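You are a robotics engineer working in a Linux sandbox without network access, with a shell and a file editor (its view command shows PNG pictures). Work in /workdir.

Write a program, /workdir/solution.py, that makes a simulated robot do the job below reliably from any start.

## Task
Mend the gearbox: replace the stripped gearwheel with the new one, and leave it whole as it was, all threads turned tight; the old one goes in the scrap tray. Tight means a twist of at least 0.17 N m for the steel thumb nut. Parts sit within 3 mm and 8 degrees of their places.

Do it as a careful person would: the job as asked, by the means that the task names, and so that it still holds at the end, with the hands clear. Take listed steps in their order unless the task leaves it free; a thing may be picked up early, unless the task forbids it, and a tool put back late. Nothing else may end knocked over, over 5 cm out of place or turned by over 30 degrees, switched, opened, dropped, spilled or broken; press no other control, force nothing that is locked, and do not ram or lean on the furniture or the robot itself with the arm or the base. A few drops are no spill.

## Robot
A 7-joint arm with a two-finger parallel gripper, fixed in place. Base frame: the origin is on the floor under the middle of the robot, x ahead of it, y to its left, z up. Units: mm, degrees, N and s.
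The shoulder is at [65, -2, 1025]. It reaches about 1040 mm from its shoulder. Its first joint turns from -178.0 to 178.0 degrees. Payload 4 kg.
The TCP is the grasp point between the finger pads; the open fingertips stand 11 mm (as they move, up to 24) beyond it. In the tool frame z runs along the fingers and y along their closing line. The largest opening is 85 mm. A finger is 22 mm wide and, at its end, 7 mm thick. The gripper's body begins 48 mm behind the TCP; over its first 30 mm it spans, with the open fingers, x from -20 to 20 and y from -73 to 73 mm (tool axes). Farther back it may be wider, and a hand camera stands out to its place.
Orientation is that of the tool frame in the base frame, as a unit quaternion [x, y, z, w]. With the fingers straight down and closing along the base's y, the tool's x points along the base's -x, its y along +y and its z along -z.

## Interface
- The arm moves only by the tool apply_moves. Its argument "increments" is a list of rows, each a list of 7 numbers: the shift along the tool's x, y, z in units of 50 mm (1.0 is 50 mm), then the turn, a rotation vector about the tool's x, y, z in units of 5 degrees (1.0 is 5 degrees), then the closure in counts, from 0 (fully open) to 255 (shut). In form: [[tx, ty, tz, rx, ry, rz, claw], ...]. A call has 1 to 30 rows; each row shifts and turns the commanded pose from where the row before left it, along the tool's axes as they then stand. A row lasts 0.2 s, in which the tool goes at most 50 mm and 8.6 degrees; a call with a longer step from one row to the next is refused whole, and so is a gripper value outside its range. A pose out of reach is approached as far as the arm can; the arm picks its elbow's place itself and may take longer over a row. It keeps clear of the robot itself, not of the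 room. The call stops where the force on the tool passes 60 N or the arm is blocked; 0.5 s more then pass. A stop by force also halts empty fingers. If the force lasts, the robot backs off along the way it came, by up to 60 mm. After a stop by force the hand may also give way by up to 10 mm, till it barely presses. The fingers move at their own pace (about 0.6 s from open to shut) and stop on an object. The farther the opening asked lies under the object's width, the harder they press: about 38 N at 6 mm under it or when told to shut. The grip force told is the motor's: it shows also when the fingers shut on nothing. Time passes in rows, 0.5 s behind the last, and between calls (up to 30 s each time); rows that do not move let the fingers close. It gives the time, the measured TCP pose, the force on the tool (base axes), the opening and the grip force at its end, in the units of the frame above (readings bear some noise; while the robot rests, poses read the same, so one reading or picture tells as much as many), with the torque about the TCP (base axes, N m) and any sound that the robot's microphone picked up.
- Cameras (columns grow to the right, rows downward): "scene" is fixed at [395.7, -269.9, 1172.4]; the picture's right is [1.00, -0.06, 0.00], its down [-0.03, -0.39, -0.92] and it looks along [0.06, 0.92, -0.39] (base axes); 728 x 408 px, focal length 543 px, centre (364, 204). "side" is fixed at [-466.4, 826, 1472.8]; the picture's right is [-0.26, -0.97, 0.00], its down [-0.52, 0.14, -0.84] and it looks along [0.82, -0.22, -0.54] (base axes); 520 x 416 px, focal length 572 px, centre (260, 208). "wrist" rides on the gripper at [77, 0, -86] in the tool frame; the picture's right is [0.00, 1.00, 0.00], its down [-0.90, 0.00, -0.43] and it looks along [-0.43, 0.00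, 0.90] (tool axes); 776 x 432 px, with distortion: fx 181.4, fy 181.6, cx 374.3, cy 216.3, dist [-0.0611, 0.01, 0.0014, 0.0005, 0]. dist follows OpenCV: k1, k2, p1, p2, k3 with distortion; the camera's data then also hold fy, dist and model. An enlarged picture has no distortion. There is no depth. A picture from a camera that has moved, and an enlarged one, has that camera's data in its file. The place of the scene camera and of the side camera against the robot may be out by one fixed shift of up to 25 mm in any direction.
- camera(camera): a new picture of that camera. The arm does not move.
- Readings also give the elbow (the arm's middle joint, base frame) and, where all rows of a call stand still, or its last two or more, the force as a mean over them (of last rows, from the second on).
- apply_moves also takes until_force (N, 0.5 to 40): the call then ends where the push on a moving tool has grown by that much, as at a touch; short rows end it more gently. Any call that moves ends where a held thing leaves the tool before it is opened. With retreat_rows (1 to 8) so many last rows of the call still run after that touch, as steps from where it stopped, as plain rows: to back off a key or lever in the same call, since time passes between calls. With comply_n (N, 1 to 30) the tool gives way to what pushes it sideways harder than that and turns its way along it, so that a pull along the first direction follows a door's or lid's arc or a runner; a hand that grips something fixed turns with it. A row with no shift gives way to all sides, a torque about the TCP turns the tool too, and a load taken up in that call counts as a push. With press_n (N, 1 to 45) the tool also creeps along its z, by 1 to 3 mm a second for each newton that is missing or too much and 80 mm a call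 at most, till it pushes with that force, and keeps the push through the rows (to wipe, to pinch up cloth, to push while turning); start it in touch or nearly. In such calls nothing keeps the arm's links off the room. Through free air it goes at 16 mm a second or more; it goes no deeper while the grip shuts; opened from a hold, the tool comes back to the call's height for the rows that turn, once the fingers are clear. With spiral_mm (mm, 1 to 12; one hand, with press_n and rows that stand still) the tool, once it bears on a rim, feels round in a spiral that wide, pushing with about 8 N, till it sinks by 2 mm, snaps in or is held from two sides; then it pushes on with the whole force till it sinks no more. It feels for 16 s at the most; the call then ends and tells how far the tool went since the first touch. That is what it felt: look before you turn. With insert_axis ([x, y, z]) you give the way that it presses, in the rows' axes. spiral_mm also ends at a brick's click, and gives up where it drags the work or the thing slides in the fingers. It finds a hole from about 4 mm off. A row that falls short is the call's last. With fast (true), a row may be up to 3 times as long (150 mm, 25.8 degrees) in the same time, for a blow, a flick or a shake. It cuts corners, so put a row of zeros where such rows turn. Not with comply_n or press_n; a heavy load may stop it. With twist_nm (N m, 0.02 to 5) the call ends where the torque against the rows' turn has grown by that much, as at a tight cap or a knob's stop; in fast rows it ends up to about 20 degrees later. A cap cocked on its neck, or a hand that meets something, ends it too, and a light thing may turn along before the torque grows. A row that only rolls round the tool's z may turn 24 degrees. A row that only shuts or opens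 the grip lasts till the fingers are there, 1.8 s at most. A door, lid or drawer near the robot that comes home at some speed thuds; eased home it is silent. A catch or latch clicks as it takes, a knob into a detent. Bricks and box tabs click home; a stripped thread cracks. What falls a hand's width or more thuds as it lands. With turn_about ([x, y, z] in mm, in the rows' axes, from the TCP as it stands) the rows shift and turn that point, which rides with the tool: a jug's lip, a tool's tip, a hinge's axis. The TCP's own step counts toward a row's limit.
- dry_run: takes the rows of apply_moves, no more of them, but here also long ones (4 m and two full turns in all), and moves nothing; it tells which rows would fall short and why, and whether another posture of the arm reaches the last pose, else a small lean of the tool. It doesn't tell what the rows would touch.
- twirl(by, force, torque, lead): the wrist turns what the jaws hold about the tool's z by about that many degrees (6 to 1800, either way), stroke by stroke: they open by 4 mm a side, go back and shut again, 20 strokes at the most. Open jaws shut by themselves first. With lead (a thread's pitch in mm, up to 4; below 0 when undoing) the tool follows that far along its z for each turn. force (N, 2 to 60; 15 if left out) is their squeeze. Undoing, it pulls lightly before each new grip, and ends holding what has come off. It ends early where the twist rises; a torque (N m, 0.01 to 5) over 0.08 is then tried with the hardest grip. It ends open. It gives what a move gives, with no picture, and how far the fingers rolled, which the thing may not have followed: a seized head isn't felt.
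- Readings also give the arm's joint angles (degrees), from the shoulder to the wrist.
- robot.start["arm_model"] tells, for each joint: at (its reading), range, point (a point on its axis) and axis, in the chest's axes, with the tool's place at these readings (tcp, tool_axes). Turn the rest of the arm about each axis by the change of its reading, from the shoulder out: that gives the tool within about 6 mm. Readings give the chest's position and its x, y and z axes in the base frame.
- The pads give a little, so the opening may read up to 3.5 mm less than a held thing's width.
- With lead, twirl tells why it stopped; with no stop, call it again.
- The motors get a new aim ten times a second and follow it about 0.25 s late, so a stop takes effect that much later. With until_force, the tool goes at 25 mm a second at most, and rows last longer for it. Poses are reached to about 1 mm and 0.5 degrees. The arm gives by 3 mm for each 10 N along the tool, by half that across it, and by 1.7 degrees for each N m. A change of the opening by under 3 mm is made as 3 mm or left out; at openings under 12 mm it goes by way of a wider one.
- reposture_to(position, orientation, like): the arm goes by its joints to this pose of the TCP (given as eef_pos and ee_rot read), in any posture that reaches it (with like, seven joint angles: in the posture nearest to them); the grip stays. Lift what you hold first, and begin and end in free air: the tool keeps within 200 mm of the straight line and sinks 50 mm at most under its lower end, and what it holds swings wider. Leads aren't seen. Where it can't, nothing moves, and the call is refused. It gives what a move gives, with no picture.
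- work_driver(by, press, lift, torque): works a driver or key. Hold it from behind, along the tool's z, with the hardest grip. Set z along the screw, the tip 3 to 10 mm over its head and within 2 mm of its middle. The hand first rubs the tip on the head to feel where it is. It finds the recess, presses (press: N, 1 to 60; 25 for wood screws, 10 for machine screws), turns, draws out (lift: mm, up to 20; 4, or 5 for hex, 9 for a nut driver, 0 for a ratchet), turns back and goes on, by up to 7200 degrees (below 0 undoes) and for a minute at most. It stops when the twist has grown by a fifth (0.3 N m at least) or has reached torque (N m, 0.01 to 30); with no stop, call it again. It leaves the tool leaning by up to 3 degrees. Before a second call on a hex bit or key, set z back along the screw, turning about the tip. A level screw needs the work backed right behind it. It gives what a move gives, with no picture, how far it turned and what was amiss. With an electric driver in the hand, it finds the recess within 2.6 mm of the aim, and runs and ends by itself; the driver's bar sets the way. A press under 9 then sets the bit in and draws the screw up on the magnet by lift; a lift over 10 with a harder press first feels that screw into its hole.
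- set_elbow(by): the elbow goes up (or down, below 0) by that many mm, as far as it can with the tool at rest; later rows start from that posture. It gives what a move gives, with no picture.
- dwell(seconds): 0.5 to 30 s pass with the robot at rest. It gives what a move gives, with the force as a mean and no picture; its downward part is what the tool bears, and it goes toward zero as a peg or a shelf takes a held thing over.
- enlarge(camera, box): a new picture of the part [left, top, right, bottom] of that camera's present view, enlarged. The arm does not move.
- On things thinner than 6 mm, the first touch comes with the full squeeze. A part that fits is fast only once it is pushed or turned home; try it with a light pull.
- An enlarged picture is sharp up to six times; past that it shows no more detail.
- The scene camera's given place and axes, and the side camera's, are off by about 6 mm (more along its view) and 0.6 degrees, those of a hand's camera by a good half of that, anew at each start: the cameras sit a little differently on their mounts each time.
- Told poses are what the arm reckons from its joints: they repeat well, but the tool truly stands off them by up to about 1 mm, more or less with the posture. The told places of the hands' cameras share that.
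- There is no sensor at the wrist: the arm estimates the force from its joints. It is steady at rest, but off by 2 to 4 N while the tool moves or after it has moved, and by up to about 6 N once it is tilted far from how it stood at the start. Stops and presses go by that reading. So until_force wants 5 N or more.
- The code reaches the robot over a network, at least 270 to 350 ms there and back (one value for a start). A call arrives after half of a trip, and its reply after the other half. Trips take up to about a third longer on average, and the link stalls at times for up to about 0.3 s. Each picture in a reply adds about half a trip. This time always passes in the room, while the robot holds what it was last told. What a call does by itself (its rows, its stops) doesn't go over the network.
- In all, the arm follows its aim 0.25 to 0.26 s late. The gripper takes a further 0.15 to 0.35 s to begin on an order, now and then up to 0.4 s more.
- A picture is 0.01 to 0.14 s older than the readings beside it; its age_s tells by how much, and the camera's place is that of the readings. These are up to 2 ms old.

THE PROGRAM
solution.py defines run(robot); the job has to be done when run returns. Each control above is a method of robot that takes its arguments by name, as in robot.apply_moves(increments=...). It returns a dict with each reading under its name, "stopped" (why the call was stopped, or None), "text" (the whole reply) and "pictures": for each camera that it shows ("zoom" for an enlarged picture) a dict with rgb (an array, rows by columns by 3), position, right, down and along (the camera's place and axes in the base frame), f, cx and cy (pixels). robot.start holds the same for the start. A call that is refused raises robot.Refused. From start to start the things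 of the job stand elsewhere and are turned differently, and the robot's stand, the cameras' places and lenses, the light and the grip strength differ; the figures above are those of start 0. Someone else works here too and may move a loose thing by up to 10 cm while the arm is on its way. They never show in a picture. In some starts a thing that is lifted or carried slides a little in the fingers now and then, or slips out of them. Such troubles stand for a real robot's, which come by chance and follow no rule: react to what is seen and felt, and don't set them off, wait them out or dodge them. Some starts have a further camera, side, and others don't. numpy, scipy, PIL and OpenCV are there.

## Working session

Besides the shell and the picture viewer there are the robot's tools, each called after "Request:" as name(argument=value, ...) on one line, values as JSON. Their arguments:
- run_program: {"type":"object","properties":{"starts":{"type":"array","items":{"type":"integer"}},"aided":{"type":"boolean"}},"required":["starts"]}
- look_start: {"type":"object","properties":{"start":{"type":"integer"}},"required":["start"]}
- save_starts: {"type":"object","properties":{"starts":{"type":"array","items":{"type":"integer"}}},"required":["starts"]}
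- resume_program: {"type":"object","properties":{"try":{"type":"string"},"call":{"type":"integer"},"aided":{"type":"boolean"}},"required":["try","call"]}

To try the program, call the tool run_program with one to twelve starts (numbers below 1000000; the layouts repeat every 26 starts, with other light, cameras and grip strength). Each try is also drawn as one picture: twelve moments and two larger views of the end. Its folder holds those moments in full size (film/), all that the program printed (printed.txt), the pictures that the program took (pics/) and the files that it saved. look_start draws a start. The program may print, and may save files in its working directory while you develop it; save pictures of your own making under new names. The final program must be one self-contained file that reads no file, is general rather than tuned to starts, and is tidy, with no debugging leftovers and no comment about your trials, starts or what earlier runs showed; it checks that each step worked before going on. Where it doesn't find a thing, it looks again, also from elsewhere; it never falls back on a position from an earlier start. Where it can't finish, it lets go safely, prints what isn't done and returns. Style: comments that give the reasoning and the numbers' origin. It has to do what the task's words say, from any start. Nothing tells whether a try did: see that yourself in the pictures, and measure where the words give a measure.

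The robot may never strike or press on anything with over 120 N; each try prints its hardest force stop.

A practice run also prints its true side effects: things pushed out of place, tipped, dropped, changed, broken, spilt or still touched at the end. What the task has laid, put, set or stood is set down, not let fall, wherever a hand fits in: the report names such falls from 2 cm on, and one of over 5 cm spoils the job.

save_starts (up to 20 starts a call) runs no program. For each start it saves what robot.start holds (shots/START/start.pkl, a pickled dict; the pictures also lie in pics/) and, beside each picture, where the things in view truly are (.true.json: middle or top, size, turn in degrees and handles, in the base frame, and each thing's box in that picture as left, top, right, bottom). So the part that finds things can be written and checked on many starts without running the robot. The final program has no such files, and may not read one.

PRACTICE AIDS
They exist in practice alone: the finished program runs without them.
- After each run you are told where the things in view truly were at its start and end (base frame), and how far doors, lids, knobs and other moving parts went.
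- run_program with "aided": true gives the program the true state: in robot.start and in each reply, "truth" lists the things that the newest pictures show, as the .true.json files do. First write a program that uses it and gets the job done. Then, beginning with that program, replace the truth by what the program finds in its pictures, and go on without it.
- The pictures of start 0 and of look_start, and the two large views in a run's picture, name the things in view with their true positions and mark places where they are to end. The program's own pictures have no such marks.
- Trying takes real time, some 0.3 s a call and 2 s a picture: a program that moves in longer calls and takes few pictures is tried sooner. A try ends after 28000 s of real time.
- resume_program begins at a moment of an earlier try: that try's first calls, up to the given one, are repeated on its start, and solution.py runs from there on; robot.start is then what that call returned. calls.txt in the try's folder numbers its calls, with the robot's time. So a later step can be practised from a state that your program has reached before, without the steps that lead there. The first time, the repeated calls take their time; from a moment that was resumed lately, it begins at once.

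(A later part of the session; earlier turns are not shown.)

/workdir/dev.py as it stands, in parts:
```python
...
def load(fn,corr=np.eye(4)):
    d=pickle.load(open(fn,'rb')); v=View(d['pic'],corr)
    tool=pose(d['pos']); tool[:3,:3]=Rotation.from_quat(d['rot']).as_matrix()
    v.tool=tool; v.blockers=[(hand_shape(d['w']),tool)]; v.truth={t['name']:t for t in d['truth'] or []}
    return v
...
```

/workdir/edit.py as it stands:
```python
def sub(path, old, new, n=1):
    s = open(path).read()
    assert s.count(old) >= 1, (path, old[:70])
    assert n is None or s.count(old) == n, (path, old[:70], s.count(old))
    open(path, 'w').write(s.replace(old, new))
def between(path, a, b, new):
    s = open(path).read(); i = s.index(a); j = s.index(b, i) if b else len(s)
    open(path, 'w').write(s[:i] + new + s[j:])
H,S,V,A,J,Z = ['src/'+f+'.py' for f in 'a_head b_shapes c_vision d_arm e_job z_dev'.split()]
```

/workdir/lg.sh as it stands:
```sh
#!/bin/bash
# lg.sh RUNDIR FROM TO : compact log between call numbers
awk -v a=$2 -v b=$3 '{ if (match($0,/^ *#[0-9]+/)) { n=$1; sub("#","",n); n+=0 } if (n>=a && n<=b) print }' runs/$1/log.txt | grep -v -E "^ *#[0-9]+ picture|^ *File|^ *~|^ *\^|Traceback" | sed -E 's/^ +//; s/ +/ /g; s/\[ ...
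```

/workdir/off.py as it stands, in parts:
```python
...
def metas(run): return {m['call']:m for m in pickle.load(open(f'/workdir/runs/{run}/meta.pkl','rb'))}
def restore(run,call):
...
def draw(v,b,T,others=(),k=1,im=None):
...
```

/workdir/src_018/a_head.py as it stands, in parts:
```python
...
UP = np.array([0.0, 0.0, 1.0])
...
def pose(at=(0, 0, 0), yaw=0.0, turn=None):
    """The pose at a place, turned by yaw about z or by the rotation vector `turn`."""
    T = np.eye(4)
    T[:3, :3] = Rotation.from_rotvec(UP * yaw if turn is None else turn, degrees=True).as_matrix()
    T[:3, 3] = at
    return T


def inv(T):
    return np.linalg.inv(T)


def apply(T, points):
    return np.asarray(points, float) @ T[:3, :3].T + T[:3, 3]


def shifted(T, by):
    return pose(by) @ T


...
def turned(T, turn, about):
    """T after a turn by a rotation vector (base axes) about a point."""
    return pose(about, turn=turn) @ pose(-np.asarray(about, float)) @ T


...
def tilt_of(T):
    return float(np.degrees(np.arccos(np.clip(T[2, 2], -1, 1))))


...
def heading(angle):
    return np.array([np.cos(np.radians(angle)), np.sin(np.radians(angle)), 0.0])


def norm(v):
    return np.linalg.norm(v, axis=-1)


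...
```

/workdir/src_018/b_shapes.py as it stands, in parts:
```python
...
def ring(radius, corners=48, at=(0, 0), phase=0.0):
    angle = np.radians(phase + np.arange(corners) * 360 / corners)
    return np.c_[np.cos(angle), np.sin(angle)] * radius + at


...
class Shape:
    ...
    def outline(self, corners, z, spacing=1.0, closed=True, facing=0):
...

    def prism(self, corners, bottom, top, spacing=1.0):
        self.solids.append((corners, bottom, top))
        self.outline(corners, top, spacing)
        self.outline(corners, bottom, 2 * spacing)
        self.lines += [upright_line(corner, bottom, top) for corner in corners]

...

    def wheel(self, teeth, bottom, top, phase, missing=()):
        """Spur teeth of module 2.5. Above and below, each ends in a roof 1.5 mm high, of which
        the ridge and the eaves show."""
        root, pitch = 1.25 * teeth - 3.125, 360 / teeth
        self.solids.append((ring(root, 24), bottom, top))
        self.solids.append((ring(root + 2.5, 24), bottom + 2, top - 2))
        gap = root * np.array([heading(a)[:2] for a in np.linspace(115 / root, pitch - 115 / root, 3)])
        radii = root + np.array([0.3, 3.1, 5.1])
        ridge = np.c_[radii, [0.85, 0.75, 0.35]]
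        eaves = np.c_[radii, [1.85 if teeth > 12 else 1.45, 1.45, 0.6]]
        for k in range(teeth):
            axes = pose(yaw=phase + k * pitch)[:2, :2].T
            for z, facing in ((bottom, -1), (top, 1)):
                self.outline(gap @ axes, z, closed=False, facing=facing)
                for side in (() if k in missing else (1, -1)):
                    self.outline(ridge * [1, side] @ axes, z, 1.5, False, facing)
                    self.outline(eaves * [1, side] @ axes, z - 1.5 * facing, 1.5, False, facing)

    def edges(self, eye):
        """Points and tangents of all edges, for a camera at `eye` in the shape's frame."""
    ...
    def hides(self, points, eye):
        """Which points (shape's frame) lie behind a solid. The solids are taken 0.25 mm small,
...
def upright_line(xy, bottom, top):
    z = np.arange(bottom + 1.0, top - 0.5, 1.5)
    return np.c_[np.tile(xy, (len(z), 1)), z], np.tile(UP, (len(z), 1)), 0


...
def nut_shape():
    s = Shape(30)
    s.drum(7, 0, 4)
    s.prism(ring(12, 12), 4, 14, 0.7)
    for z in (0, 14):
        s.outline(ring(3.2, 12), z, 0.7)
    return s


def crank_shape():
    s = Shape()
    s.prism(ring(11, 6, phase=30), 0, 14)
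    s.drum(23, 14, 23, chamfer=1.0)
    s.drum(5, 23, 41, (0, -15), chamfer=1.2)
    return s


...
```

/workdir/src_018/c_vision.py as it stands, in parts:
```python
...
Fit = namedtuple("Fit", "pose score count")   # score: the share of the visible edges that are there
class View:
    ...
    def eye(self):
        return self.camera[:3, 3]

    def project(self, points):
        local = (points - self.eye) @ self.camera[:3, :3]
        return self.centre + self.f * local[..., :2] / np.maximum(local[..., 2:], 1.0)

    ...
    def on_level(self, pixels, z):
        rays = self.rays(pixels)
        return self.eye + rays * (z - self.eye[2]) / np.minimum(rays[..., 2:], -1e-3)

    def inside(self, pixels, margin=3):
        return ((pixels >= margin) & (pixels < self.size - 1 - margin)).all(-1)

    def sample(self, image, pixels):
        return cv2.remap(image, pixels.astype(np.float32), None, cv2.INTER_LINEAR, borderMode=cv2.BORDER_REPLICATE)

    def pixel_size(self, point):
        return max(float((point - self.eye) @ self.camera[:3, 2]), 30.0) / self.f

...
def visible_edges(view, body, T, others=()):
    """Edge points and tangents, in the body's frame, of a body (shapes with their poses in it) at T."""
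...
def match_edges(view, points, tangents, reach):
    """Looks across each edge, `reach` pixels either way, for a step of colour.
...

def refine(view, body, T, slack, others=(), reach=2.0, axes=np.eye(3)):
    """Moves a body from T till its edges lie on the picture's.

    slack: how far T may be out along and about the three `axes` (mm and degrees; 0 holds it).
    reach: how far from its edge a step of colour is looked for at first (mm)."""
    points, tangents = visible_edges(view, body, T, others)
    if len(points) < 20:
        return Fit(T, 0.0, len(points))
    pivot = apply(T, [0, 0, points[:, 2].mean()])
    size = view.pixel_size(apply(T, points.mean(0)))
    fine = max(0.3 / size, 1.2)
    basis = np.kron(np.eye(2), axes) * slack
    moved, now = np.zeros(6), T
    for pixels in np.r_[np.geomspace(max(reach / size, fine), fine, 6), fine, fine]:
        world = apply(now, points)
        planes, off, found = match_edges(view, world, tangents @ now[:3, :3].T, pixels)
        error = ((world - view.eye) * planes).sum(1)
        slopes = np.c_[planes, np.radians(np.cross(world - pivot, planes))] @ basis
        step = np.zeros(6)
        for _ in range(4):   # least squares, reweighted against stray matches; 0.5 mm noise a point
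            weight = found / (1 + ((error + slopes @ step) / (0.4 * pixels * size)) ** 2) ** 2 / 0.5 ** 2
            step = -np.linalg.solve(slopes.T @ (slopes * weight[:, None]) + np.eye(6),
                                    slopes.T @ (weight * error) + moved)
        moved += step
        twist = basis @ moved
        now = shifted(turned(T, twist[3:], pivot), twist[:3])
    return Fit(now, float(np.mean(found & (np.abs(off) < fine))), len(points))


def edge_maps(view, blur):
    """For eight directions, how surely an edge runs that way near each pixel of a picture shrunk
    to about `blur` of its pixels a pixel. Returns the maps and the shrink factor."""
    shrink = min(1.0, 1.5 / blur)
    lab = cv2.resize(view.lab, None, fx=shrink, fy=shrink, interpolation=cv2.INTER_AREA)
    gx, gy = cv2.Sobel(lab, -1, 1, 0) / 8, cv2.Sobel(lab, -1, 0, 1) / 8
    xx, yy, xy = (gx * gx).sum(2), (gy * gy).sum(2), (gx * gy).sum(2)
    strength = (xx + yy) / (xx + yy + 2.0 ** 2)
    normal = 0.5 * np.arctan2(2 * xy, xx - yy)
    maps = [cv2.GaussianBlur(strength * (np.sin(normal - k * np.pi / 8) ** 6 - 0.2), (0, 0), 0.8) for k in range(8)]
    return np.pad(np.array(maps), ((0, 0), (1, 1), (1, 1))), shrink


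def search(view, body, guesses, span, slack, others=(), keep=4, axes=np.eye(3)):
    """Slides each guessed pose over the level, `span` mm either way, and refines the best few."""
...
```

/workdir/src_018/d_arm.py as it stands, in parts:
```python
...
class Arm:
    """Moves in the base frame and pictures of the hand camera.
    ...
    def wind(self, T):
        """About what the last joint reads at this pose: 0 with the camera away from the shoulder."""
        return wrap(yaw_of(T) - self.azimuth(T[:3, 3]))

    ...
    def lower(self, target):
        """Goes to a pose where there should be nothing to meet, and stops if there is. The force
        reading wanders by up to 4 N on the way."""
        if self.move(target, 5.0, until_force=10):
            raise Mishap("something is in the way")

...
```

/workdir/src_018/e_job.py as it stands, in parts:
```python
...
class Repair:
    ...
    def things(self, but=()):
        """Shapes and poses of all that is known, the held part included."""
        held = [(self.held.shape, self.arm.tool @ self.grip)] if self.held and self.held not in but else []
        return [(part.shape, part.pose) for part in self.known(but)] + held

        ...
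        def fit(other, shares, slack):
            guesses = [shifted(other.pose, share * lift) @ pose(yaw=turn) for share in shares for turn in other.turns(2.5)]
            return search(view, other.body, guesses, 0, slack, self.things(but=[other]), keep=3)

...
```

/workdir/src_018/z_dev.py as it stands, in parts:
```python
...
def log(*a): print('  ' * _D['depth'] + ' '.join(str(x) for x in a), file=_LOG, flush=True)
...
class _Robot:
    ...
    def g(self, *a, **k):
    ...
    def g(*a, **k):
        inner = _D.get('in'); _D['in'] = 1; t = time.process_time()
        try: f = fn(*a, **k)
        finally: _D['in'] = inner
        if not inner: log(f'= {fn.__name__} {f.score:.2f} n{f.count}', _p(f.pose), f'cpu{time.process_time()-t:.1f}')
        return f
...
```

```bash
cd /workdir && python3 - <<'EOF'
exec(open('off.py').read())
for s in range(40):
    class Q: start=pickle.load(open(f'shots/{s}/start.pkl','rb'))
    a=Arm(Q); print(s, np.round(Q.start['joint angles']), round(a.wind(a.tool)), np.round(a.tool[:3,3]), round(tilt_of(a.tool)), end=' || ' if s%2==0 else '\n')
EOF
./lg.sh 019_start26 186 216 170 | cut -c1-200 | head -70
```

```text
0 [ 73.  19.  -2.  86.   1.  75. 105.] 106 [ 178.  424. 1030.] 180 || 1 [  2.  25. -36.  90.  15.  70. 139.] 153 [454. 197. 992.] 180
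2 [89. 22. -2. 85.  1. 73. 89.] 90 [  58.  456. 1015.] 180 || 3 [ 80.  21.   1.  90.  -0.  69. 101.] 100 [138. 439. 997.] 180
4 [-33.  26. -70.  83.  24.  88. 144.] 168 [ 451.   85. 1089.] 180 || 5 [  4.  16. -33.  84.   8.  83. 143.] 152 [ 417.  191. 1082.] 180
6 [ 18.  19. -20.  76.   7.  86. 142.] 148 [ 434.  233. 1089.] 180 || 7 [-38.  25. -64.  91.  22.  79. 151.] 174 [ 457.   42. 1041.] 180
8 [  35.   44.   85.   84.  -44.   91. -133.] -172 [ 529.  -68. 1013.] 180 || 9 [-33.  26. -71.  83.  24.  88. 143.] 167 [ 450.   89. 1089.] 180
10 [-37.  42. -70.  84.  39.  81. 146.] 179 [531.   7. 989.] 180 || 11 [ 55.  16.  -1.  86.   0.  78. 123.] 123 [ 293.  355. 1053.] 180
12 [-42.  39. -92.  85.  39.  95. 134.] 174 [ 457.   43. 1080.] 180 || 13 [ 61.  16.  -0.  95.   0.  69. 119.] 119 [ 256.  359. 1007.] 180
14 [ 62.  17.  -4.  81.   1.  82. 114.] 115 [ 243.  391. 1077.] 180 || 15 [89.  8. -0. 91.  0. 80. 91.] 91 [  64.  371. 1080.] 180
16 [ 58.  16.  -1.  82.   0.  82. 121.] 121 [ 278.  366. 1074.] 180 || 17 [ 93.  10. -10.  88.   2.  82.  77.] 78 [ -16.  376. 1088.] 180
18 [94. 20. -1. 82.  0. 78. 85.] 85 [  20.  445. 1047.] 180 || 19 [-32.  26. -71.  83.  24.  88. 142.] 166 [ 451.   96. 1089.] 180
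20 [80. 22. -4. 89.  2. 70. 95.] 97 [112. 447. 997.] 180 || 21 [ 71.  18.   0.  80.  -0.  82. 109.] 109 [ 203.  419. 1071.] 180
22 [ 74.  20.  -0.  80.   0.  80. 106.] 106 [ 183.  435. 1055.] 180 || 23 [ 60.  16.  -3.  80.   1.  84. 116.] 117 [ 255.  381. 1085.] 180
24 [ 66.  25.   0.  82.   0.  73. 114.] 114 [ 252.  441. 1002.] 180 || 25 [ 75.  19.  -5.  82.   2.  79. 100.] 101 [ 147.  435. 1053.] 180
26 [85. 21. -3. 85.  1. 73. 92.] 92 [  79.  452. 1017.] 180 || 27 [82. 21. -4. 85.  1. 74. 94.] 95 [  99.  450. 1022.] 180
28 [-17.  18. -45.  82.  13.  85. 152.] 165 [ 455.  106. 1089.] 180 || 29 [ 64.  22.  -0.  90.   0.  68. 116.] 116 [258. 407. 984.] 180
30 [ 51.  15.  -2.  83.   0.  82. 127.] 127 [ 315.  335. 1078.] 180 || 31 [128. -47.  77.  92.  47.  99. 132.] -180 [ 461.   -1. 1057.] 180
32 [ 78.  19.  -0.  93.   0.  68. 101.] 101 [145. 421. 996.] 180 || 33 [ 42.  22.  -5.  91.   2.  67. 132.] 134 [367. 318. 984.] 180
34 [ 23.  19. -19.  90.   7.  72. 136.] 143 [ 401.  260. 1017.] 180 || 35 [88. 20. -1. 78.  1. 82. 91.] 91 [  66.  454. 1067.] 180
36 [90. 21. -2. 82.  1. 77. 88.] 88 [  48.  458. 1039.] 180 || 37 [-40.  27. -79.  87.  26.  88. 141.] 168 [ 436.   76. 1085.] 180
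38 [-27.  24. -65.  88.  22.  82. 141.] 163 [ 445.  114. 1060.] 180 || 39 [ 72.  18.   0.  80.  -0.  82. 108.] 107 [ 192.  419. 1074.] 180
#186 t506.4 n13 d[ 42.28 -148.71 -159.86] r108.7 pos [437.7, 380.3, 1000.3] F [0.5, -1.0, -0.8] Tz 0.09 w 60.5 0.0 j7 -11.2 
> find thumb nut at the output end 
#188 t510.0 n11 d[ 2.88 162.12 160.33] r-90.0 pos [617.2, 371.1, 839.7] F [0.4, -1.2, 0.7] Tz 0.1 w 60.5 0.1 j7 86.7 
> sight_loose thumb nut at the output end t0.0 box[134.05 -9.59 0.19] y-132.1 
= search 0.90 n193 t0.0 box[135.29 -10.44 0.19] y-130.6 
< sight_loose True
> pick thumb nut at the output end 
> grasp_pose thumb nut at the output end 
< grasp_pose t180.0 box[135.29 -10.44 27.19] y-175.6
#190 t513.0 n1 d[-1.35 -0.91 -0.01] r-4.3 pos [617.6, 369.5, 839.2] F [1.6, -0.6, 0.9] Tz -0.04 w 35.2 0.0 j7 90.6 
#191 t516.9 n15 d[-0.06 -0.05 72.65] r0.0 uf10 pos [617.5, 369.5, 767.0] F [1.8, -0.6, 0.8] Tz -0.06 w 35.2 0.0 j7 89.1 
#192 t519.0 n1 d[0. 0. 0.] r-0.0 pos [617.5, 369.6, 767.5] F [1.8, -0.5, 0.9] Tz -0.05 w 23.2 39.9 j7 89.1 
= search 0.95 n63 t0.0 box[135.19 -10.44 0.19] y-129.8 
#194 t523.9 n16 d[ -0.01 -0.03 -76.22] r0.0 uf12 pos [617.3, 370.0, 844.7] F [-0.4, -1.0, -1.1] Tz 0.12 w 23.2 39.9 j7 90.5 
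< grip [-0.07 0.21 27.6 ] axis [ -0.09 -0.03 -57.3 ] yaw -45.87
#195 t525.0 n1 d[ 7.99 -7.53 -6. ] r1.6 pos [606.8, 368.5, 850.3] F [0.1, -1.2, -0.5] Tz 0.02 w 23.2 40.1 j7 85.8 
#196 t526.5 n1 d[0. 0. 0.] r-0.0 pos [606.4, 369.0, 850.3] F [0.2, -0.7, 0.0] Tz -0.01 w 43.2 0.1 j7 85.7 
> survey [500.62 443.15 739.73] 
#197 t529.7 n12 d[ 17.96 -148.87 -153.48] r92.8 pos [437.3, 380.4, 999.8] F [1.0, -1.4, 0.4] Tz 0.04 w 60.5 0.1 j7 -11.7 
SAMPLE thumb nut at the output end | 187 198 | gone
> survey 
#199 t531.5 n1 d[-0.03 0.08 0.02] r-0.0 pos [437.4, 380.7, 999.5] F [1.1, -1.0, 0.5] Tz 0.04 w 60.5 0.1 j7 -11.4 
> find bridge 
#201 t535.2 n11 d[ 88.43 76.76 159.88] r-90.0 pos [528.6, 472.2, 840.0] F [-0.4, -0.7, 1.0] Tz 0.1 w 60.5 0.0 j7 74.5 
> sight_gearbox 
= search 0.84 n1008 t0.0 box[-0.12 -0.35 0.48] y-0.1 
= refine 0.84 n1019 t0.0 box[-0.12 -0.35 0.49] y-0.1 
< sight_gearbox 0.4808529245067339
> sight_on_shaft bridge 
= search 0.87 n513 t0.0 box[ 0.15 0.09 43.93] y0.0 
= refine 0.86 n528 t0.0 box[ 0.15 0.09 44. ] y0.0 
< sight_on_shaft True
> pick bridge 
> grasp_pose bridge 
< grasp_pose t180.0 box[ 0.15 0.09 68.2 ] y-180.0
#204 t538.9 n1 d[-0.17 -0.13 -0.41] r0.1 pos [528.7, 471.8, 840.1] F [-0.5, -0.7, 0.5] Tz 0.11 w 50.4 0.1 j7 74.3 
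#205 t541.2 n7 d[-0.03 0.16 31.77] r-0.0 uf10 pos [528.7, 472.0, 808.9] F [0.7, -0.9, 0.5] Tz 0.14 w 50.4 0.0 j7 73.0 
#206 t543.3 n1 d[-0. 0. 0.] r-0.0 pos [528.6, 472.1, 809.1] F [0.8, -0.9, 0.6] Tz 0.14 w 38.0 40.4 j7 73.0 
= search 0.88 n416 t0.0 box[ 0.24 -0.01 44. ] y0.1 
> takes_along 
#208 t545.9 n3 d[-0.01 0.01 -7. ] r-0.0 pos [528.2, 471.9, 816.5] F [0.5, -0.5, -1.2] Tz 0.04 w 38.0 40.4 j7 73.2 
= search 0.95 n236 t0.0 box[0.23 0.08 0. ] y-0.0 
= search 0.61 n117 t0.0 box[-42.59 0.19 12. ] y2.6 
= search 0.68 n179 t0.5 box[-43.55 -0.09 16.74] y-1.2 
= search 0.73 n49 t0.0 box[-0.03 0.04 12. ] y-1.1 
= search 0.80 n54 t0.1 box[-0.64 0.1 15.01] y0.9 
= search 0.00 n0 t0.0 box[ 0. 0. 33.] y0.0 
= search 0.70 n20 t0.0 box[42.49 -0.02 22. ] y2.6 
< takes_along False
#210 t551.4 n6 d[ -0.06 0.04 -25.52] r0.0 uf12 pos [528.8, 471.8, 842.3] F [0.5, -0.7, -1.4] Tz -0.11 w 38.0 40.0 j7 74.0 
< grip [-0.31 0.29 24.94] axis [ -0.27 0.14 -57.3 ] yaw 179.85
> free_spot bridge t179.7 box[ -40.9 -707.01 -715.28] y-135.2 
< free_spot t179.7 box[ 5.57 -166.35 24.63] y179.8
#211 t553.7 n3 d[ -12.6 -117.84 -7.18] r12.2 pos [448.5, 385.9, 847.6] F [0.4, -0.9, -0.6] Tz -0.01 w 38.0 40.8 j7 55.6 
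#212 t556.1 n1 d[ 0. -0. 0.] r-0.0 pos [447.7, 384.4, 847.5] F [0.8, -1.1, 0.4] Tz -0.03 w 58.4 0.0 j7 55.5 
> survey [500.64 443.13 739.73] 
#213 t559.0 n10 d[ 1.14 -11.54 -151.87] r77.9 pos [438.0, 380.1, 1000.5] F [1.3, -1.0, -1.0] Tz 0.05 w 61.6 0.0 j7 -10.6 
SAMPLE bridge | 200 214 | gone
> survey 
#215 t560.8 n1 d[-0.46 -0.36 -0.25] r-0.0 pos [436.5, 379.9, 1000.0] F [1.2, -1.2, -1.2] Tz 0.04 w 61.6 0.1 j7 -10.5 
> find spacer 
```

```bash
cd /workdir
cat > smp.py <<'EOF'
exec(open('/workdir/off.py').read())
import re
def samples():
    out=[]
    for f in sorted(glob.glob('/workdir/runs/019*/log.txt')):
        for l in open(f):
            if 'SAMPLE' in l and 'gone' not in l:
                a,b,c=l.split('SAMPLE')[1].split('|'); calls=[int(x) for x in b.split()]
                if len(calls)==5: out.append((f.split('/')[3],a.strip(),calls,c.strip()))
    return out
NAMES = {'crank wheel': 'crank wheel', 'bridge': 'gear bridge', 'spacer': 'shaft spacer', 'output gear': 'output gear', 'stripped gearwheel': 'stripped gearwheel', 'new gearwheel': 'gearwheel'}
def true_of(s):
    j,v,m=restore(s[0],s[2][1]); c=apply(j.base.pose,[float(x) for x in re.search(r'\[(.*)\]',s[3])[1].split()])
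    T=[t for t in metas(s[0])[s[2][3]]['truth'] if t['name']==NAMES.get(s[1],'steel thumb nut')] or [t for t in m['truth'] if t['name']==NAMES.get(s[1],'steel thumb nut')]
    return min(T,key=lambda t:norm(np.array(t['centre'])-c))
def crop(v,im,c,r,n=160):
    p=v.project(np.array(c,float)); k=r/v.pixel_size(np.array(c,float))
    M=np.array([[2*k/n,0,p[0]-k],[0,2*k/n,p[1]-k]]); return cv2.warpAffine(im,M,(n,n),flags=cv2.WARP_INVERSE_MAP|cv2.INTER_LINEAR)
def sheet(tiles,cols,out):
    while len(tiles)%cols: tiles.append(tiles[0]*0)
    cv2.imwrite(out,np.vstack([np.hstack(tiles[i:i+cols]) for i in range(0,len(tiles),cols)]))
EOF
python3 - <<'EOF'
exec(open('/workdir/smp.py').read())
S=samples(); print(len(S)); tiles=[]
for i,s in enumerate(S):
    t=true_of(s); j,v,m=restore(s[0],s[2][3]); r=max(t['size'])/2+22
    im=crop(v,v.rgb[:,:,::-1],t['centre'],r,176); cv2.putText(im,f"{i} t{t['tilt']}",(2,12),0,.45,(255,255,255),1); tiles.append(im)
print(v.size, v.pixel_size(np.array(t['centre']))); j,v,m=restore(s[0],s[2][1]); print(v.size, v.pixel_size(np.array(t['centre'])))
sheet(tiles,8,'/workdir/pics/m.png')
EOF
```

```text
48
[776 436] 0.27175002745772975
[776 436] 0.8341524794012948
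```

View /workdir/pics/m.png

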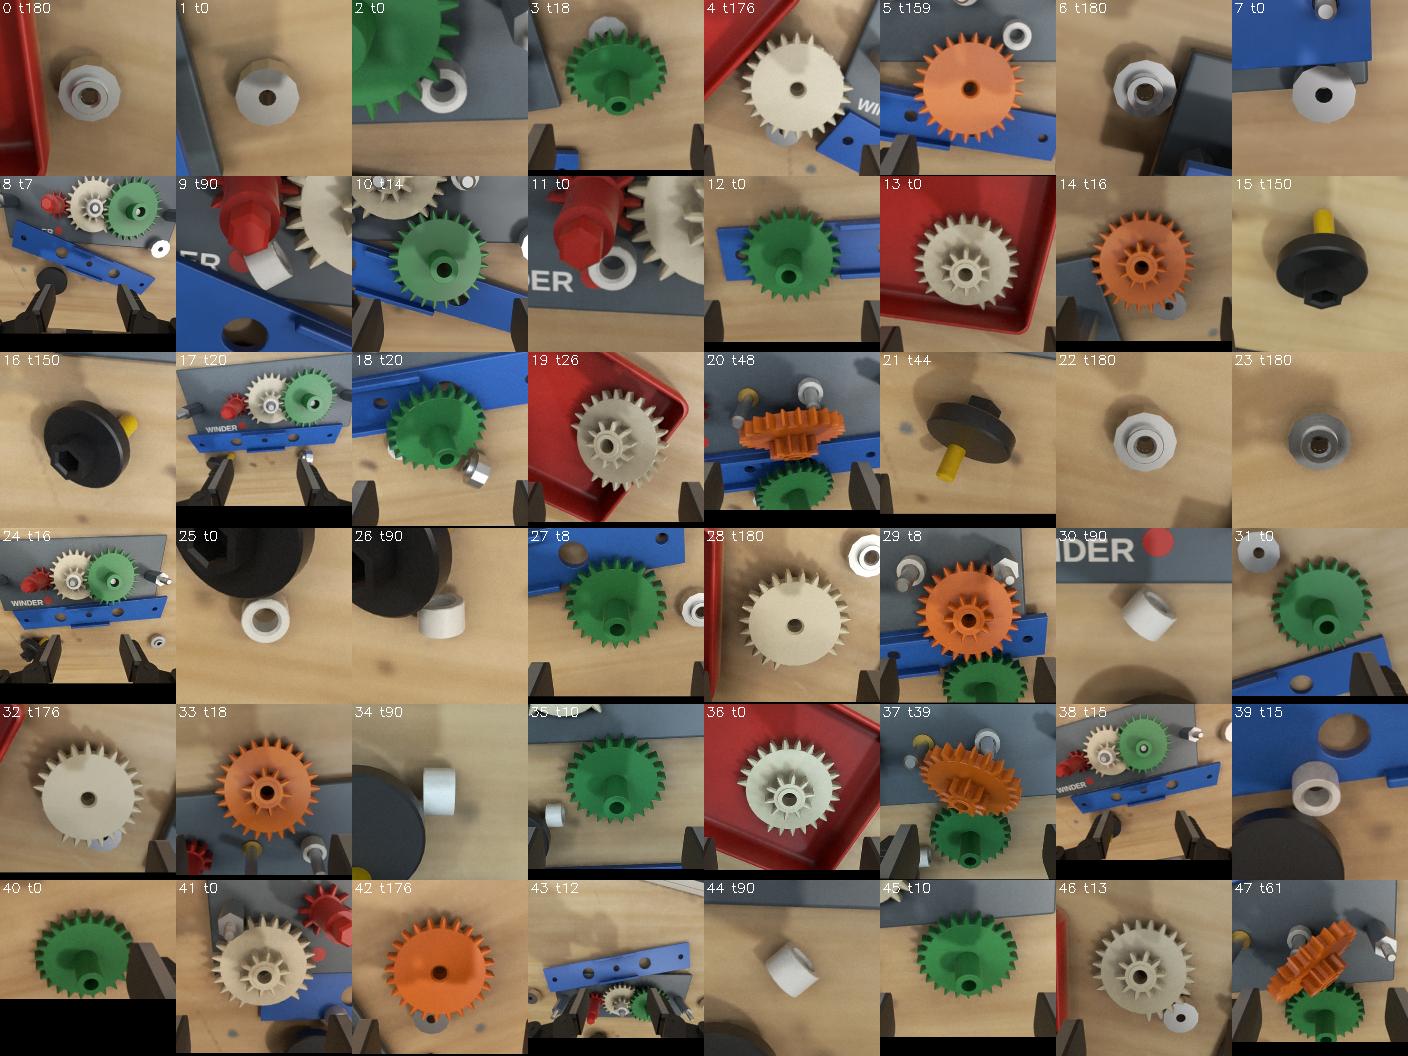

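```bash
cd /workdir && python3 - <<'EOF'
exec(open('edit.py').read())
between(V, 'def refine(view', 'def edge_maps', '''def refine(view, body, T, slack, others=(), reach=2.0, axes=np.eye(3), also=()):
    """Moves a body from T till its edges lie on those of a picture, and of the pictures `also`.

    slack: how far T may be out along and about the three `axes` (mm and degrees; 0 holds it).
    reach: how far from its edge a step of colour is looked for at first (mm)."""
    shown = [(v, *visible_edges(v, body, T, others)) for v in (view, *also)]
    shown = [entry for entry in shown if len(entry[1]) >= 20]
    if not shown:
        return Fit(T, 0.0, 0)
    middle = np.vstack([points for _, points, _ in shown]).mean(0)
    pivot, size = apply(T, middle * UP), view.pixel_size(apply(T, middle))
    fine = max(0.3 / size, 1.2)
    basis = np.kron(np.eye(2), axes) * slack
    moved, now = np.zeros(6), T
    for pixels in np.r_[np.geomspace(max(reach / size, fine), fine, 6), fine, fine]:
        matches = []
        for v, points, tangents in shown:
            world = apply(now, points)
            matches.append((world, world - v.eye, *match_edges(v, world, tangents @ now[:3, :3].T, pixels)))
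        world, rays, planes, off, found = map(np.concatenate, zip(*matches))
        error = (rays * planes).sum(1)
        slopes = np.c_[planes, np.radians(np.cross(world - pivot, planes))] @ basis
        step = np.zeros(6)
        for _ in range(4):   # least squares, reweighted against stray matches; 0.5 mm noise a point
            weight = found / (1 + ((error + slopes @ step) / (0.4 * pixels * size)) ** 2) ** 2 / 0.5 ** 2
            step = -np.linalg.solve(slopes.T @ (slopes * weight[:, None]) + np.eye(6),
                                    slopes.T @ (weight * error) + moved)
        moved += step
        twist = basis @ moved
        now = shifted(turned(T, twist[3:], pivot), twist[:3])
    return Fit(now, float(np.mean(found & (np.abs(off) < fine))), len(found))


''')
sub(S, '''    s.prism(ring(11, 6, phase=30), 0, 14)
''', '''    s.prism(ring(11, 6, phase=30), 0, 14)
    s.outline(ring(6.2, 6, phase=30), 0)
''')
EOF
cat > w1.py <<'EOF'
def changes(before, after, level):
    pixels = np.dstack(np.meshgrid(*map(np.arange, after.size)))
    there = before.project(after.on_level(pixels, level))
    difference = after.lab - before.sample(before.lab, there)
    differs = (norm(difference - np.median(difference, (0, 1))) > 9) & before.inside(there)
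    return cv2.morphologyEx(differs.astype(np.uint8), cv2.MORPH_OPEN, np.ones((5, 5), np.uint8)).astype(bool)
EOF
python3 - <<'EOF'
exec(open('/workdir/smp.py').read()); exec(open('/workdir/w1.py').read())
S=samples(); tiles=[]
for i in (0,2,7,8,9,15,23,26,28,39,41,43):
    s=S[i]; t=true_of(s); j,v,m=restore(s[0],s[2][1]); _,b,_=restore(s[0],s[2][0])
    c=changes(b,v,j.table+10); im=v.rgb[:,:,::-1].copy(); im[~c]=im[~c]//4
    cv2.circle(im,tuple(v.project(np.array(t['centre'])).astype(int)),3,(255,0,255),-1); cv2.putText(im,f"{i}",(2,22),0,.8,(255,255,255),2); tiles.append(cv2.resize(im,None,fx=.6,fy=.6,interpolation=cv2.INTER_AREA)[:255,:465])
sheet(tiles,3,'/workdir/pics/m.png')
EOF
```

```text
(no output)
```

View /workdir/pics/m.png

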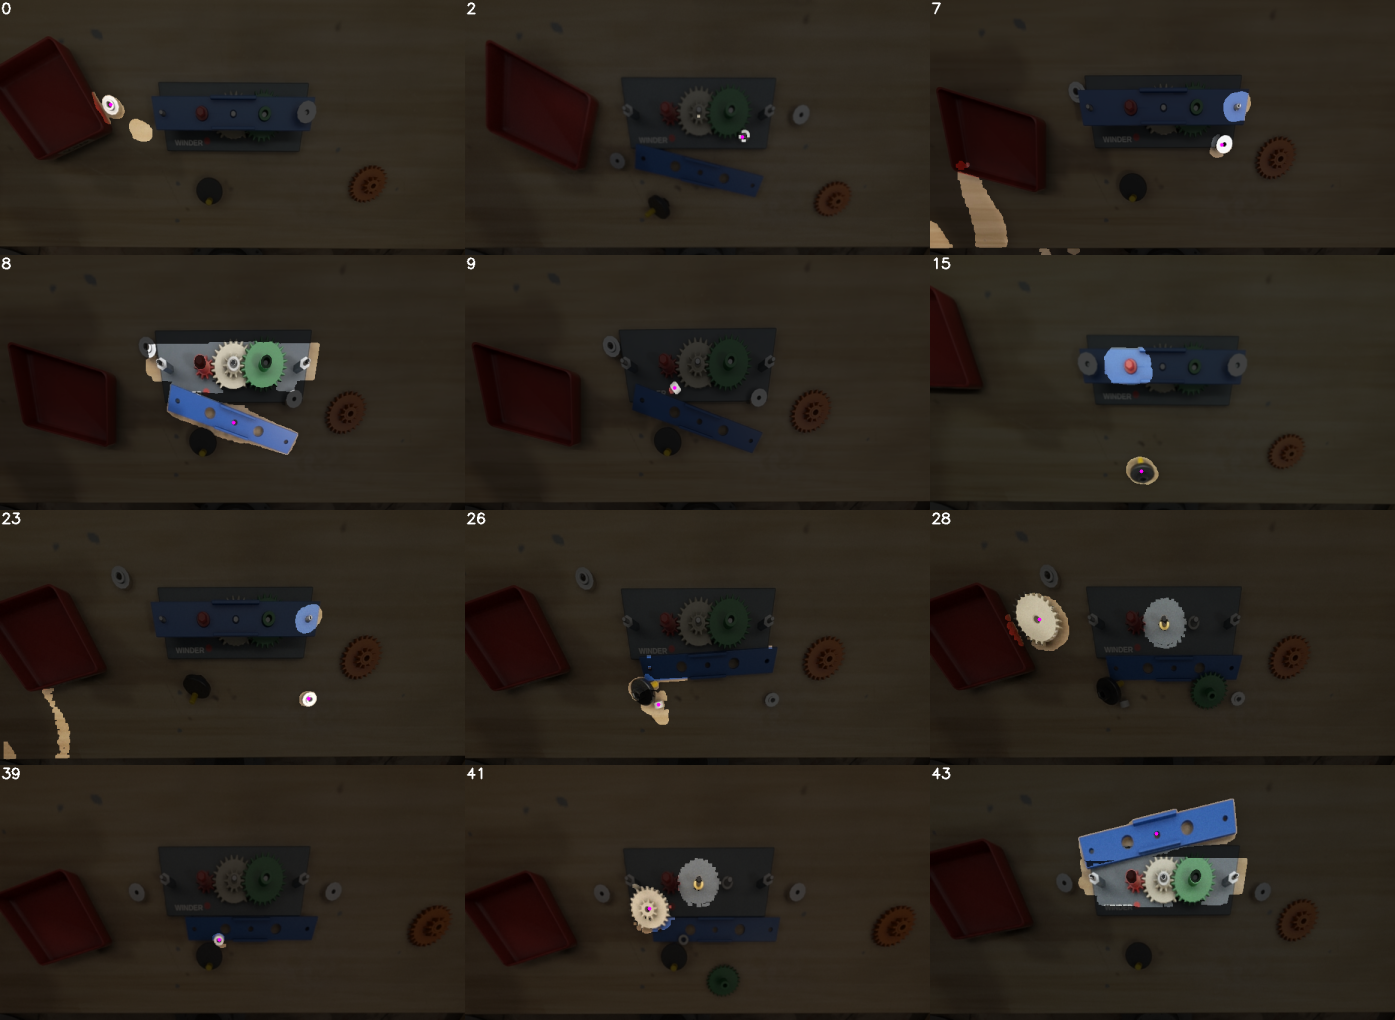

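```bash
cd /workdir && cat > w2.py <<'EOF'
def edge_fields(view, spread):
    """Like edge_maps, but smeared over `spread` pixels after the edges were found, so that a row
    of teeth answers to a model whose teeth stand elsewhere."""
    maps, shrink = edge_maps(view, 3.0)
    scale = min(1.0, 1.5 / (spread * shrink))
    small = [cv2.resize(m[1:-1, 1:-1], None, fx=scale, fy=scale, interpolation=cv2.INTER_AREA) for m in maps]
    level = cv2.GaussianBlur(np.mean(small, 0), (0, 0), 4)
    return np.array([cv2.GaussianBlur(m, (0, 0), 1.2) - level for m in small]), shrink * scale


def vote(views, fields, shape, T, shifts):
    """The best of these shifts of a pose by the edge fields of all the views, and its merit."""
    merit = 0.0
    for view, (maps, shrink) in zip(views, fields):
        points, tangents = shape.edges(apply(inv(T), view.eye))
        pick = np.random.default_rng(0).permutation(len(points))[:300]
        world, tangents = apply(T, points[pick]), tangents[pick] @ T[:3, :3].T
        seen = ~shape.hides(points[pick], apply(inv(T), view.eye))
        pixels = view.project(world[seen])
        way = view.project(world[seen] + 0.1 * tangents[seen]) - pixels
        which = np.round(np.arctan2(way[:, 1], way[:, 0]) * 8 / np.pi).astype(int) % 8
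        middle = world.mean(0)
        slides = np.round((view.project(middle + shifts) - view.project(middle)) * shrink).astype(int)
        low = slides.min(0)
        cells = np.floor((pixels + 0.5) * shrink).astype(int) + low
        x, y = (np.clip(cells[:, k, None] + np.arange(np.ptp(slides[:, k]) + 1), 0, maps.shape[2 - k] - 1) for k in (0, 1))
        answer = maps[which[:, None, None], y[:, :, None], x[:, None]].sum(0) / np.sqrt(len(pixels))
        merit = merit + answer[slides[:, 1] - low[1], slides[:, 0] - low[0]]
    return merit.max(), shifted(T, shifts[merit.argmax()])


def lattice(step, span, heights):
    line = np.arange(-int(span / step), int(span / step) + 1) * step
    return np.stack(np.meshgrid(line, line, heights), -1).reshape(-1, 3)


def search_tumbled(views, shape, near, table, others, span=22):
    hull, rng = shape.hull(), np.random.default_rng(0)
    middle, radius = UP * hull[:, 2].max() / 2, norm(hull[:, :2]).max()
    spread = float(np.clip(radius / 10, 1.0, 3.0))
    size = views[0].pixel_size(near)
    guesses = []
    for tilt in range(0, 181, 15):
        for way in np.linspace(0, 360, max(round(24 * np.sin(np.radians(tilt))), 1), endpoint=False):
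            for spin in range(0, 180, 3) if radius > 50 else [0]:
                T = pose(near, turn=tilt * heading(way)) @ pose(-middle, spin)
                heights = apply(T, hull[::7])[:, 2]
                if np.ptp(heights) < 70:
                    guesses.append(shifted(T, (table + 10 - heights.min()) * UP))
    fields = [edge_fields(view, spread / size) for view in views]
    shifts = lattice(spread, span, np.arange(-12, 46, 2 * spread))
    ranked = sorted((vote(views, fields, shape, T, shifts) for T in guesses), key=lambda e: -e[0])
    best = []
    for _, T in ranked:
        if len(best) < 12 and all(norm(apply(T, middle) - apply(B, middle)) > 5 or T[:3, 2] @ B[:3, 2] < 0.93 for B in best):
            best.append(T)
    DBG['first'] = best
    for finer, wobble, keep in ((0.6, 6, 8), (0.35, 3, 5)):
        step = max(finer * spread, 0.6)
        fields = [edge_fields(view, step / size) for view in views]
        shifts = lattice(step, 3.5 * step, np.arange(-6, 7, 2) * step)
        ranked = []
        for T in best:
            leader = vote(views, fields, shape, T, shifts)
            for k in range(48):
                turn = rng.normal(0, wobble, 3) * np.minimum(1, 30 / np.abs(hull).max(0)[[1, 0, 0]]) if k % 2 else UP * (7.5 * k + 15)
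                leader = max(leader, vote(views, fields, shape, leader[1] @ pose(middle, turn=turn) @ pose(-middle), shifts), key=lambda e: e[0])
            ranked.append(leader)
        best = [T for _, T in sorted(ranked, key=lambda e: -e[0])[:keep]]
    body, slack = [(shape, np.eye(4))], [2, 2, 2, 5, 5, 5]
    fits = [refine(views[0], body, T, slack, others, 1.5, also=views[1:]) for T in best]
    fits = [refine(views[0], body, fit.pose, slack, others, 1.0, also=views[1:]) for fit in fits]
    DBG['fits'] = fits
    return max(fits, key=lambda fit: fit.score)
DBG={}
EOF
cat > t8.py <<'EOF'
import os; os.environ['OMP_NUM_THREADS']='1'; os.environ['OPENBLAS_NUM_THREADS']='1'
exec(open('/workdir/smp.py').read()); exec(open('/workdir/w2.py').read()); cv2.setNumThreads(1)
S=samples()
def one(i):
    s=S[i]; t=true_of(s); R_=[restore(s[0],c) for c in s[2][2:]]; j=R_[0][0]; views=[r[1] for r in R_]
    p=[p for p in j.parts if p.name==s[1]][0]; c=np.array(t['centre']); t0=time.process_time()
    near=np.r_[c[:2]+np.random.default_rng(i).normal(0,6,2),j.table+15]
    f=search_tumbled(views,p.shape,near,j.table,j.things(but=[p])); mid=UP*p.hull[:,2].max()/2
    def err(T): 
        e=tilt_of(T)-t['tilt']
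        if p is j.spacer: e=min(e,180-tilt_of(T)-t['tilt'],key=abs)
        return norm(apply(T,mid)-c), e
    rank=[k for k,T in enumerate(DBG['first']) if err(T)[0]<8 and abs(err(T)[1])<15]
    d,e=err(f.pose); ok=d<2.5 and abs(e)<4
    wrong=max([g.score for g in DBG['fits'] if err(g.pose)[0]>3 or abs(err(g.pose)[1])>8],default=0)
    cv2.imwrite(f'/tmp/s{i}.png',np.hstack([crop(v,draw(v,p.body,f.pose,j.things(but=[p])),c,max(t['size'])/2+15,230) for v in views]))
    return f"{i}{'' if ok else '!!'} {s[1][:3]} t{t['tilt']} r{rank[:1]} {f.score:.2f}({wrong:.2f}) d{d:.1f} e{e:.0f} {time.process_time()-t0:.0f}s"
from multiprocessing import Pool
R_=Pool(2).map(one,[int(a) for a in sys.argv[1:]] or range(len(S)),1)
for i in range(0,len(R_),3): print(' | '.join(R_[i:i+3]))
print(sum('!!' in r for r in R_),'bad')
EOF
time timeout 570 python3 t8.py $(seq 0 23)
```

```text
0!! thu t180 r[0] 0.83(0.83) d4.1 e-179 6s | 1 thu t0 r[0] 0.84(0.00) d1.4 e1 7s | 2 spa t0 r[0] 0.67(0.00) d2.1 e0 6s
3 out t18 r[3] 0.64(0.32) d1.0 e1 6s | 4!! str t176 r[] 0.27(0.27) d39.0 e-82 6s | 5 new t159 r[6] 0.68(0.27) d0.9 e0 6s
6!! thu t180 r[1] 0.86(0.86) d3.9 e-180 6s | 7 thu t0 r[0] 0.92(0.00) d1.4 e1 7s | 8 bri t7 r[0] 0.87(0.00) d1.2 e-1 14s
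9!! spa t90 r[10] 0.58(0.58) d1.0 e-11 6s | 10 out t14 r[1] 0.84(0.26) d0.7 e-0 5s | 11 spa t0 r[0] 0.73(0.00) d1.6 e0 6s
12!! out t0 r[] 0.34(0.34) d56.5 e61 5s | 13!! str t0 r[] 0.30(0.30) d30.3 e89 6s | 14 new t16 r[7] 0.72(0.47) d1.1 e-0 6s
15!! cra t150 r[2] 0.54(0.54) d5.5 e-120 5s | 16!! cra t150 r[] 0.60(0.60) d6.0 e-120 5s | 17 bri t20 r[1] 0.80(0.00) d1.3 e-0 14s
18 out t20 r[9] 0.79(0.24) d1.1 e-1 5s | 19!! str t26 r[] 0.30(0.30) d46.0 e81 6s | 20!! new t48 r[3] 0.30(0.30) d57.7 e44 6s
21 cra t44 r[1] 0.70(0.29) d1.3 e-0 5s | 22!! thu t180 r[0] 0.81(0.81) d2.8 e-179 8s | 23 thu t180 r[0] 0.64(0.64) d1.3 e-0 8s
11 bad
real	1m23.186s
user	2m44.279s
sys	0m0.231s
```

```bash
cd /workdir && python3 - <<'EOF'
import cv2,numpy as np
ims=[cv2.imread(f'/tmp/s{i}.png') for i in (0,23,15,21,9,2)]
cv2.imwrite('pics/m.png',np.vstack([np.hstack(ims[i:i+2]) for i in (0,2,4)]))
EOF
```

```text
(no output)
```

View /workdir/pics/m.png

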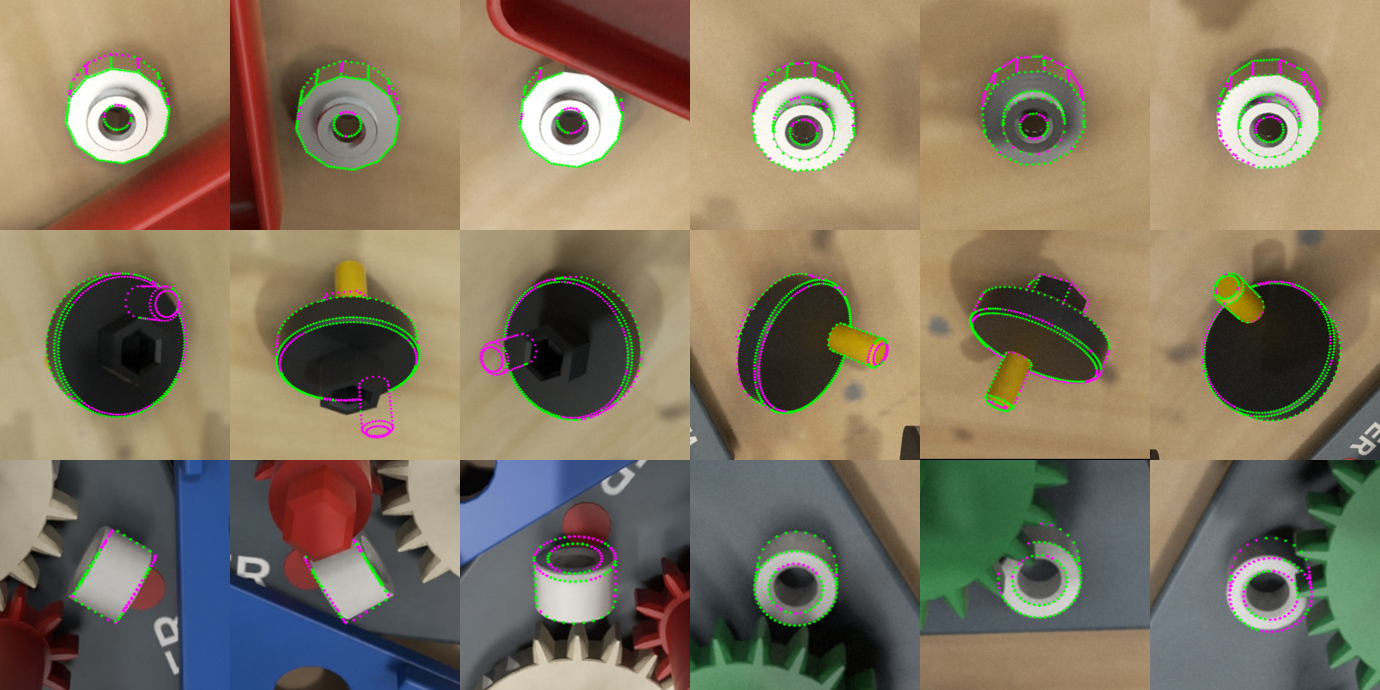

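```bash
cd /workdir && python3 - <<'EOF'
exec(open('edit.py').read())
between(S, '    def prism(self', '    def wheel(self', '''    def rims(self, lower, upper, near, far):
        """Two outlines with their heights. The one towards the camera shows better and gets more points."""
        for facing, first, second in ((1, upper, lower), (-1, lower, upper)):
            self.outline(*first, near, facing=facing)
            self.outline(*second, far, facing=facing)

    def prism(self, corners, bottom, top, spacing=1.0):
        self.solids.append((corners, bottom, top))
        self.rims((corners, bottom), (corners, top), spacing, 2 * spacing)
        self.lines += [upright_line(corner, bottom, top) for corner in corners]

    def drum(self, radius, bottom, top, at=(0, 0), chamfer=0.0):
        self.solids.append((ring(radius, 16, at), bottom, top - chamfer))
        self.drums.append((np.array(at, float), radius, bottom, top - chamfer))
        self.rims((ring(radius, at=at), bottom), (ring(radius - chamfer, at=at), top), min(1.0, radius / 8), 2.0)
        if chamfer:
            self.outline(ring(radius, at=at), top - chamfer)

''')
sub(S, '''    for z in (0, 14):
        s.outline(ring(3.2, 12), z, 0.7)
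''', '''    s.outline(ring(3.2, 12), 14, 0.7)
    s.outline(ring(4.5), 0, 0.7)
''')
exec(open('/workdir/smp.py').read())
S=samples(); print({s[1]:true_of(s)['size'] for s in S})
tiles=[]
for i,c in ((30,2),(30,3),(44,3),(44,4),(22,3),(6,3),(16,3),(42,3)):
    s=S[i]; t=true_of(s); j,v,m=restore(s[0],s[2][c]); r=max(t['size'])/2+4
    tiles.append(crop(v,v.rgb[:,:,::-1],t['centre'],r,320))
sheet(tiles,4,'/workdir/pics/m.png')
EOF
```

```text
{'thumb nut at the crank end': [24.0, 24.0, 14.0], 'thumb nut at the output end': [24.0, 24.0, 14.0], 'spacer': [16.0, 16.0, 10.0], 'output gear': [64.0, 64.0, 32.0], 'stripped gearwheel': [64.0, 60.0, 21.0], 'new gearwheel': [64.0, 64.0, 21.0], 'bridge': [216.0, 38.0, 12.0], 'crank wheel': [46.0, 46.0, 41.0]}
```

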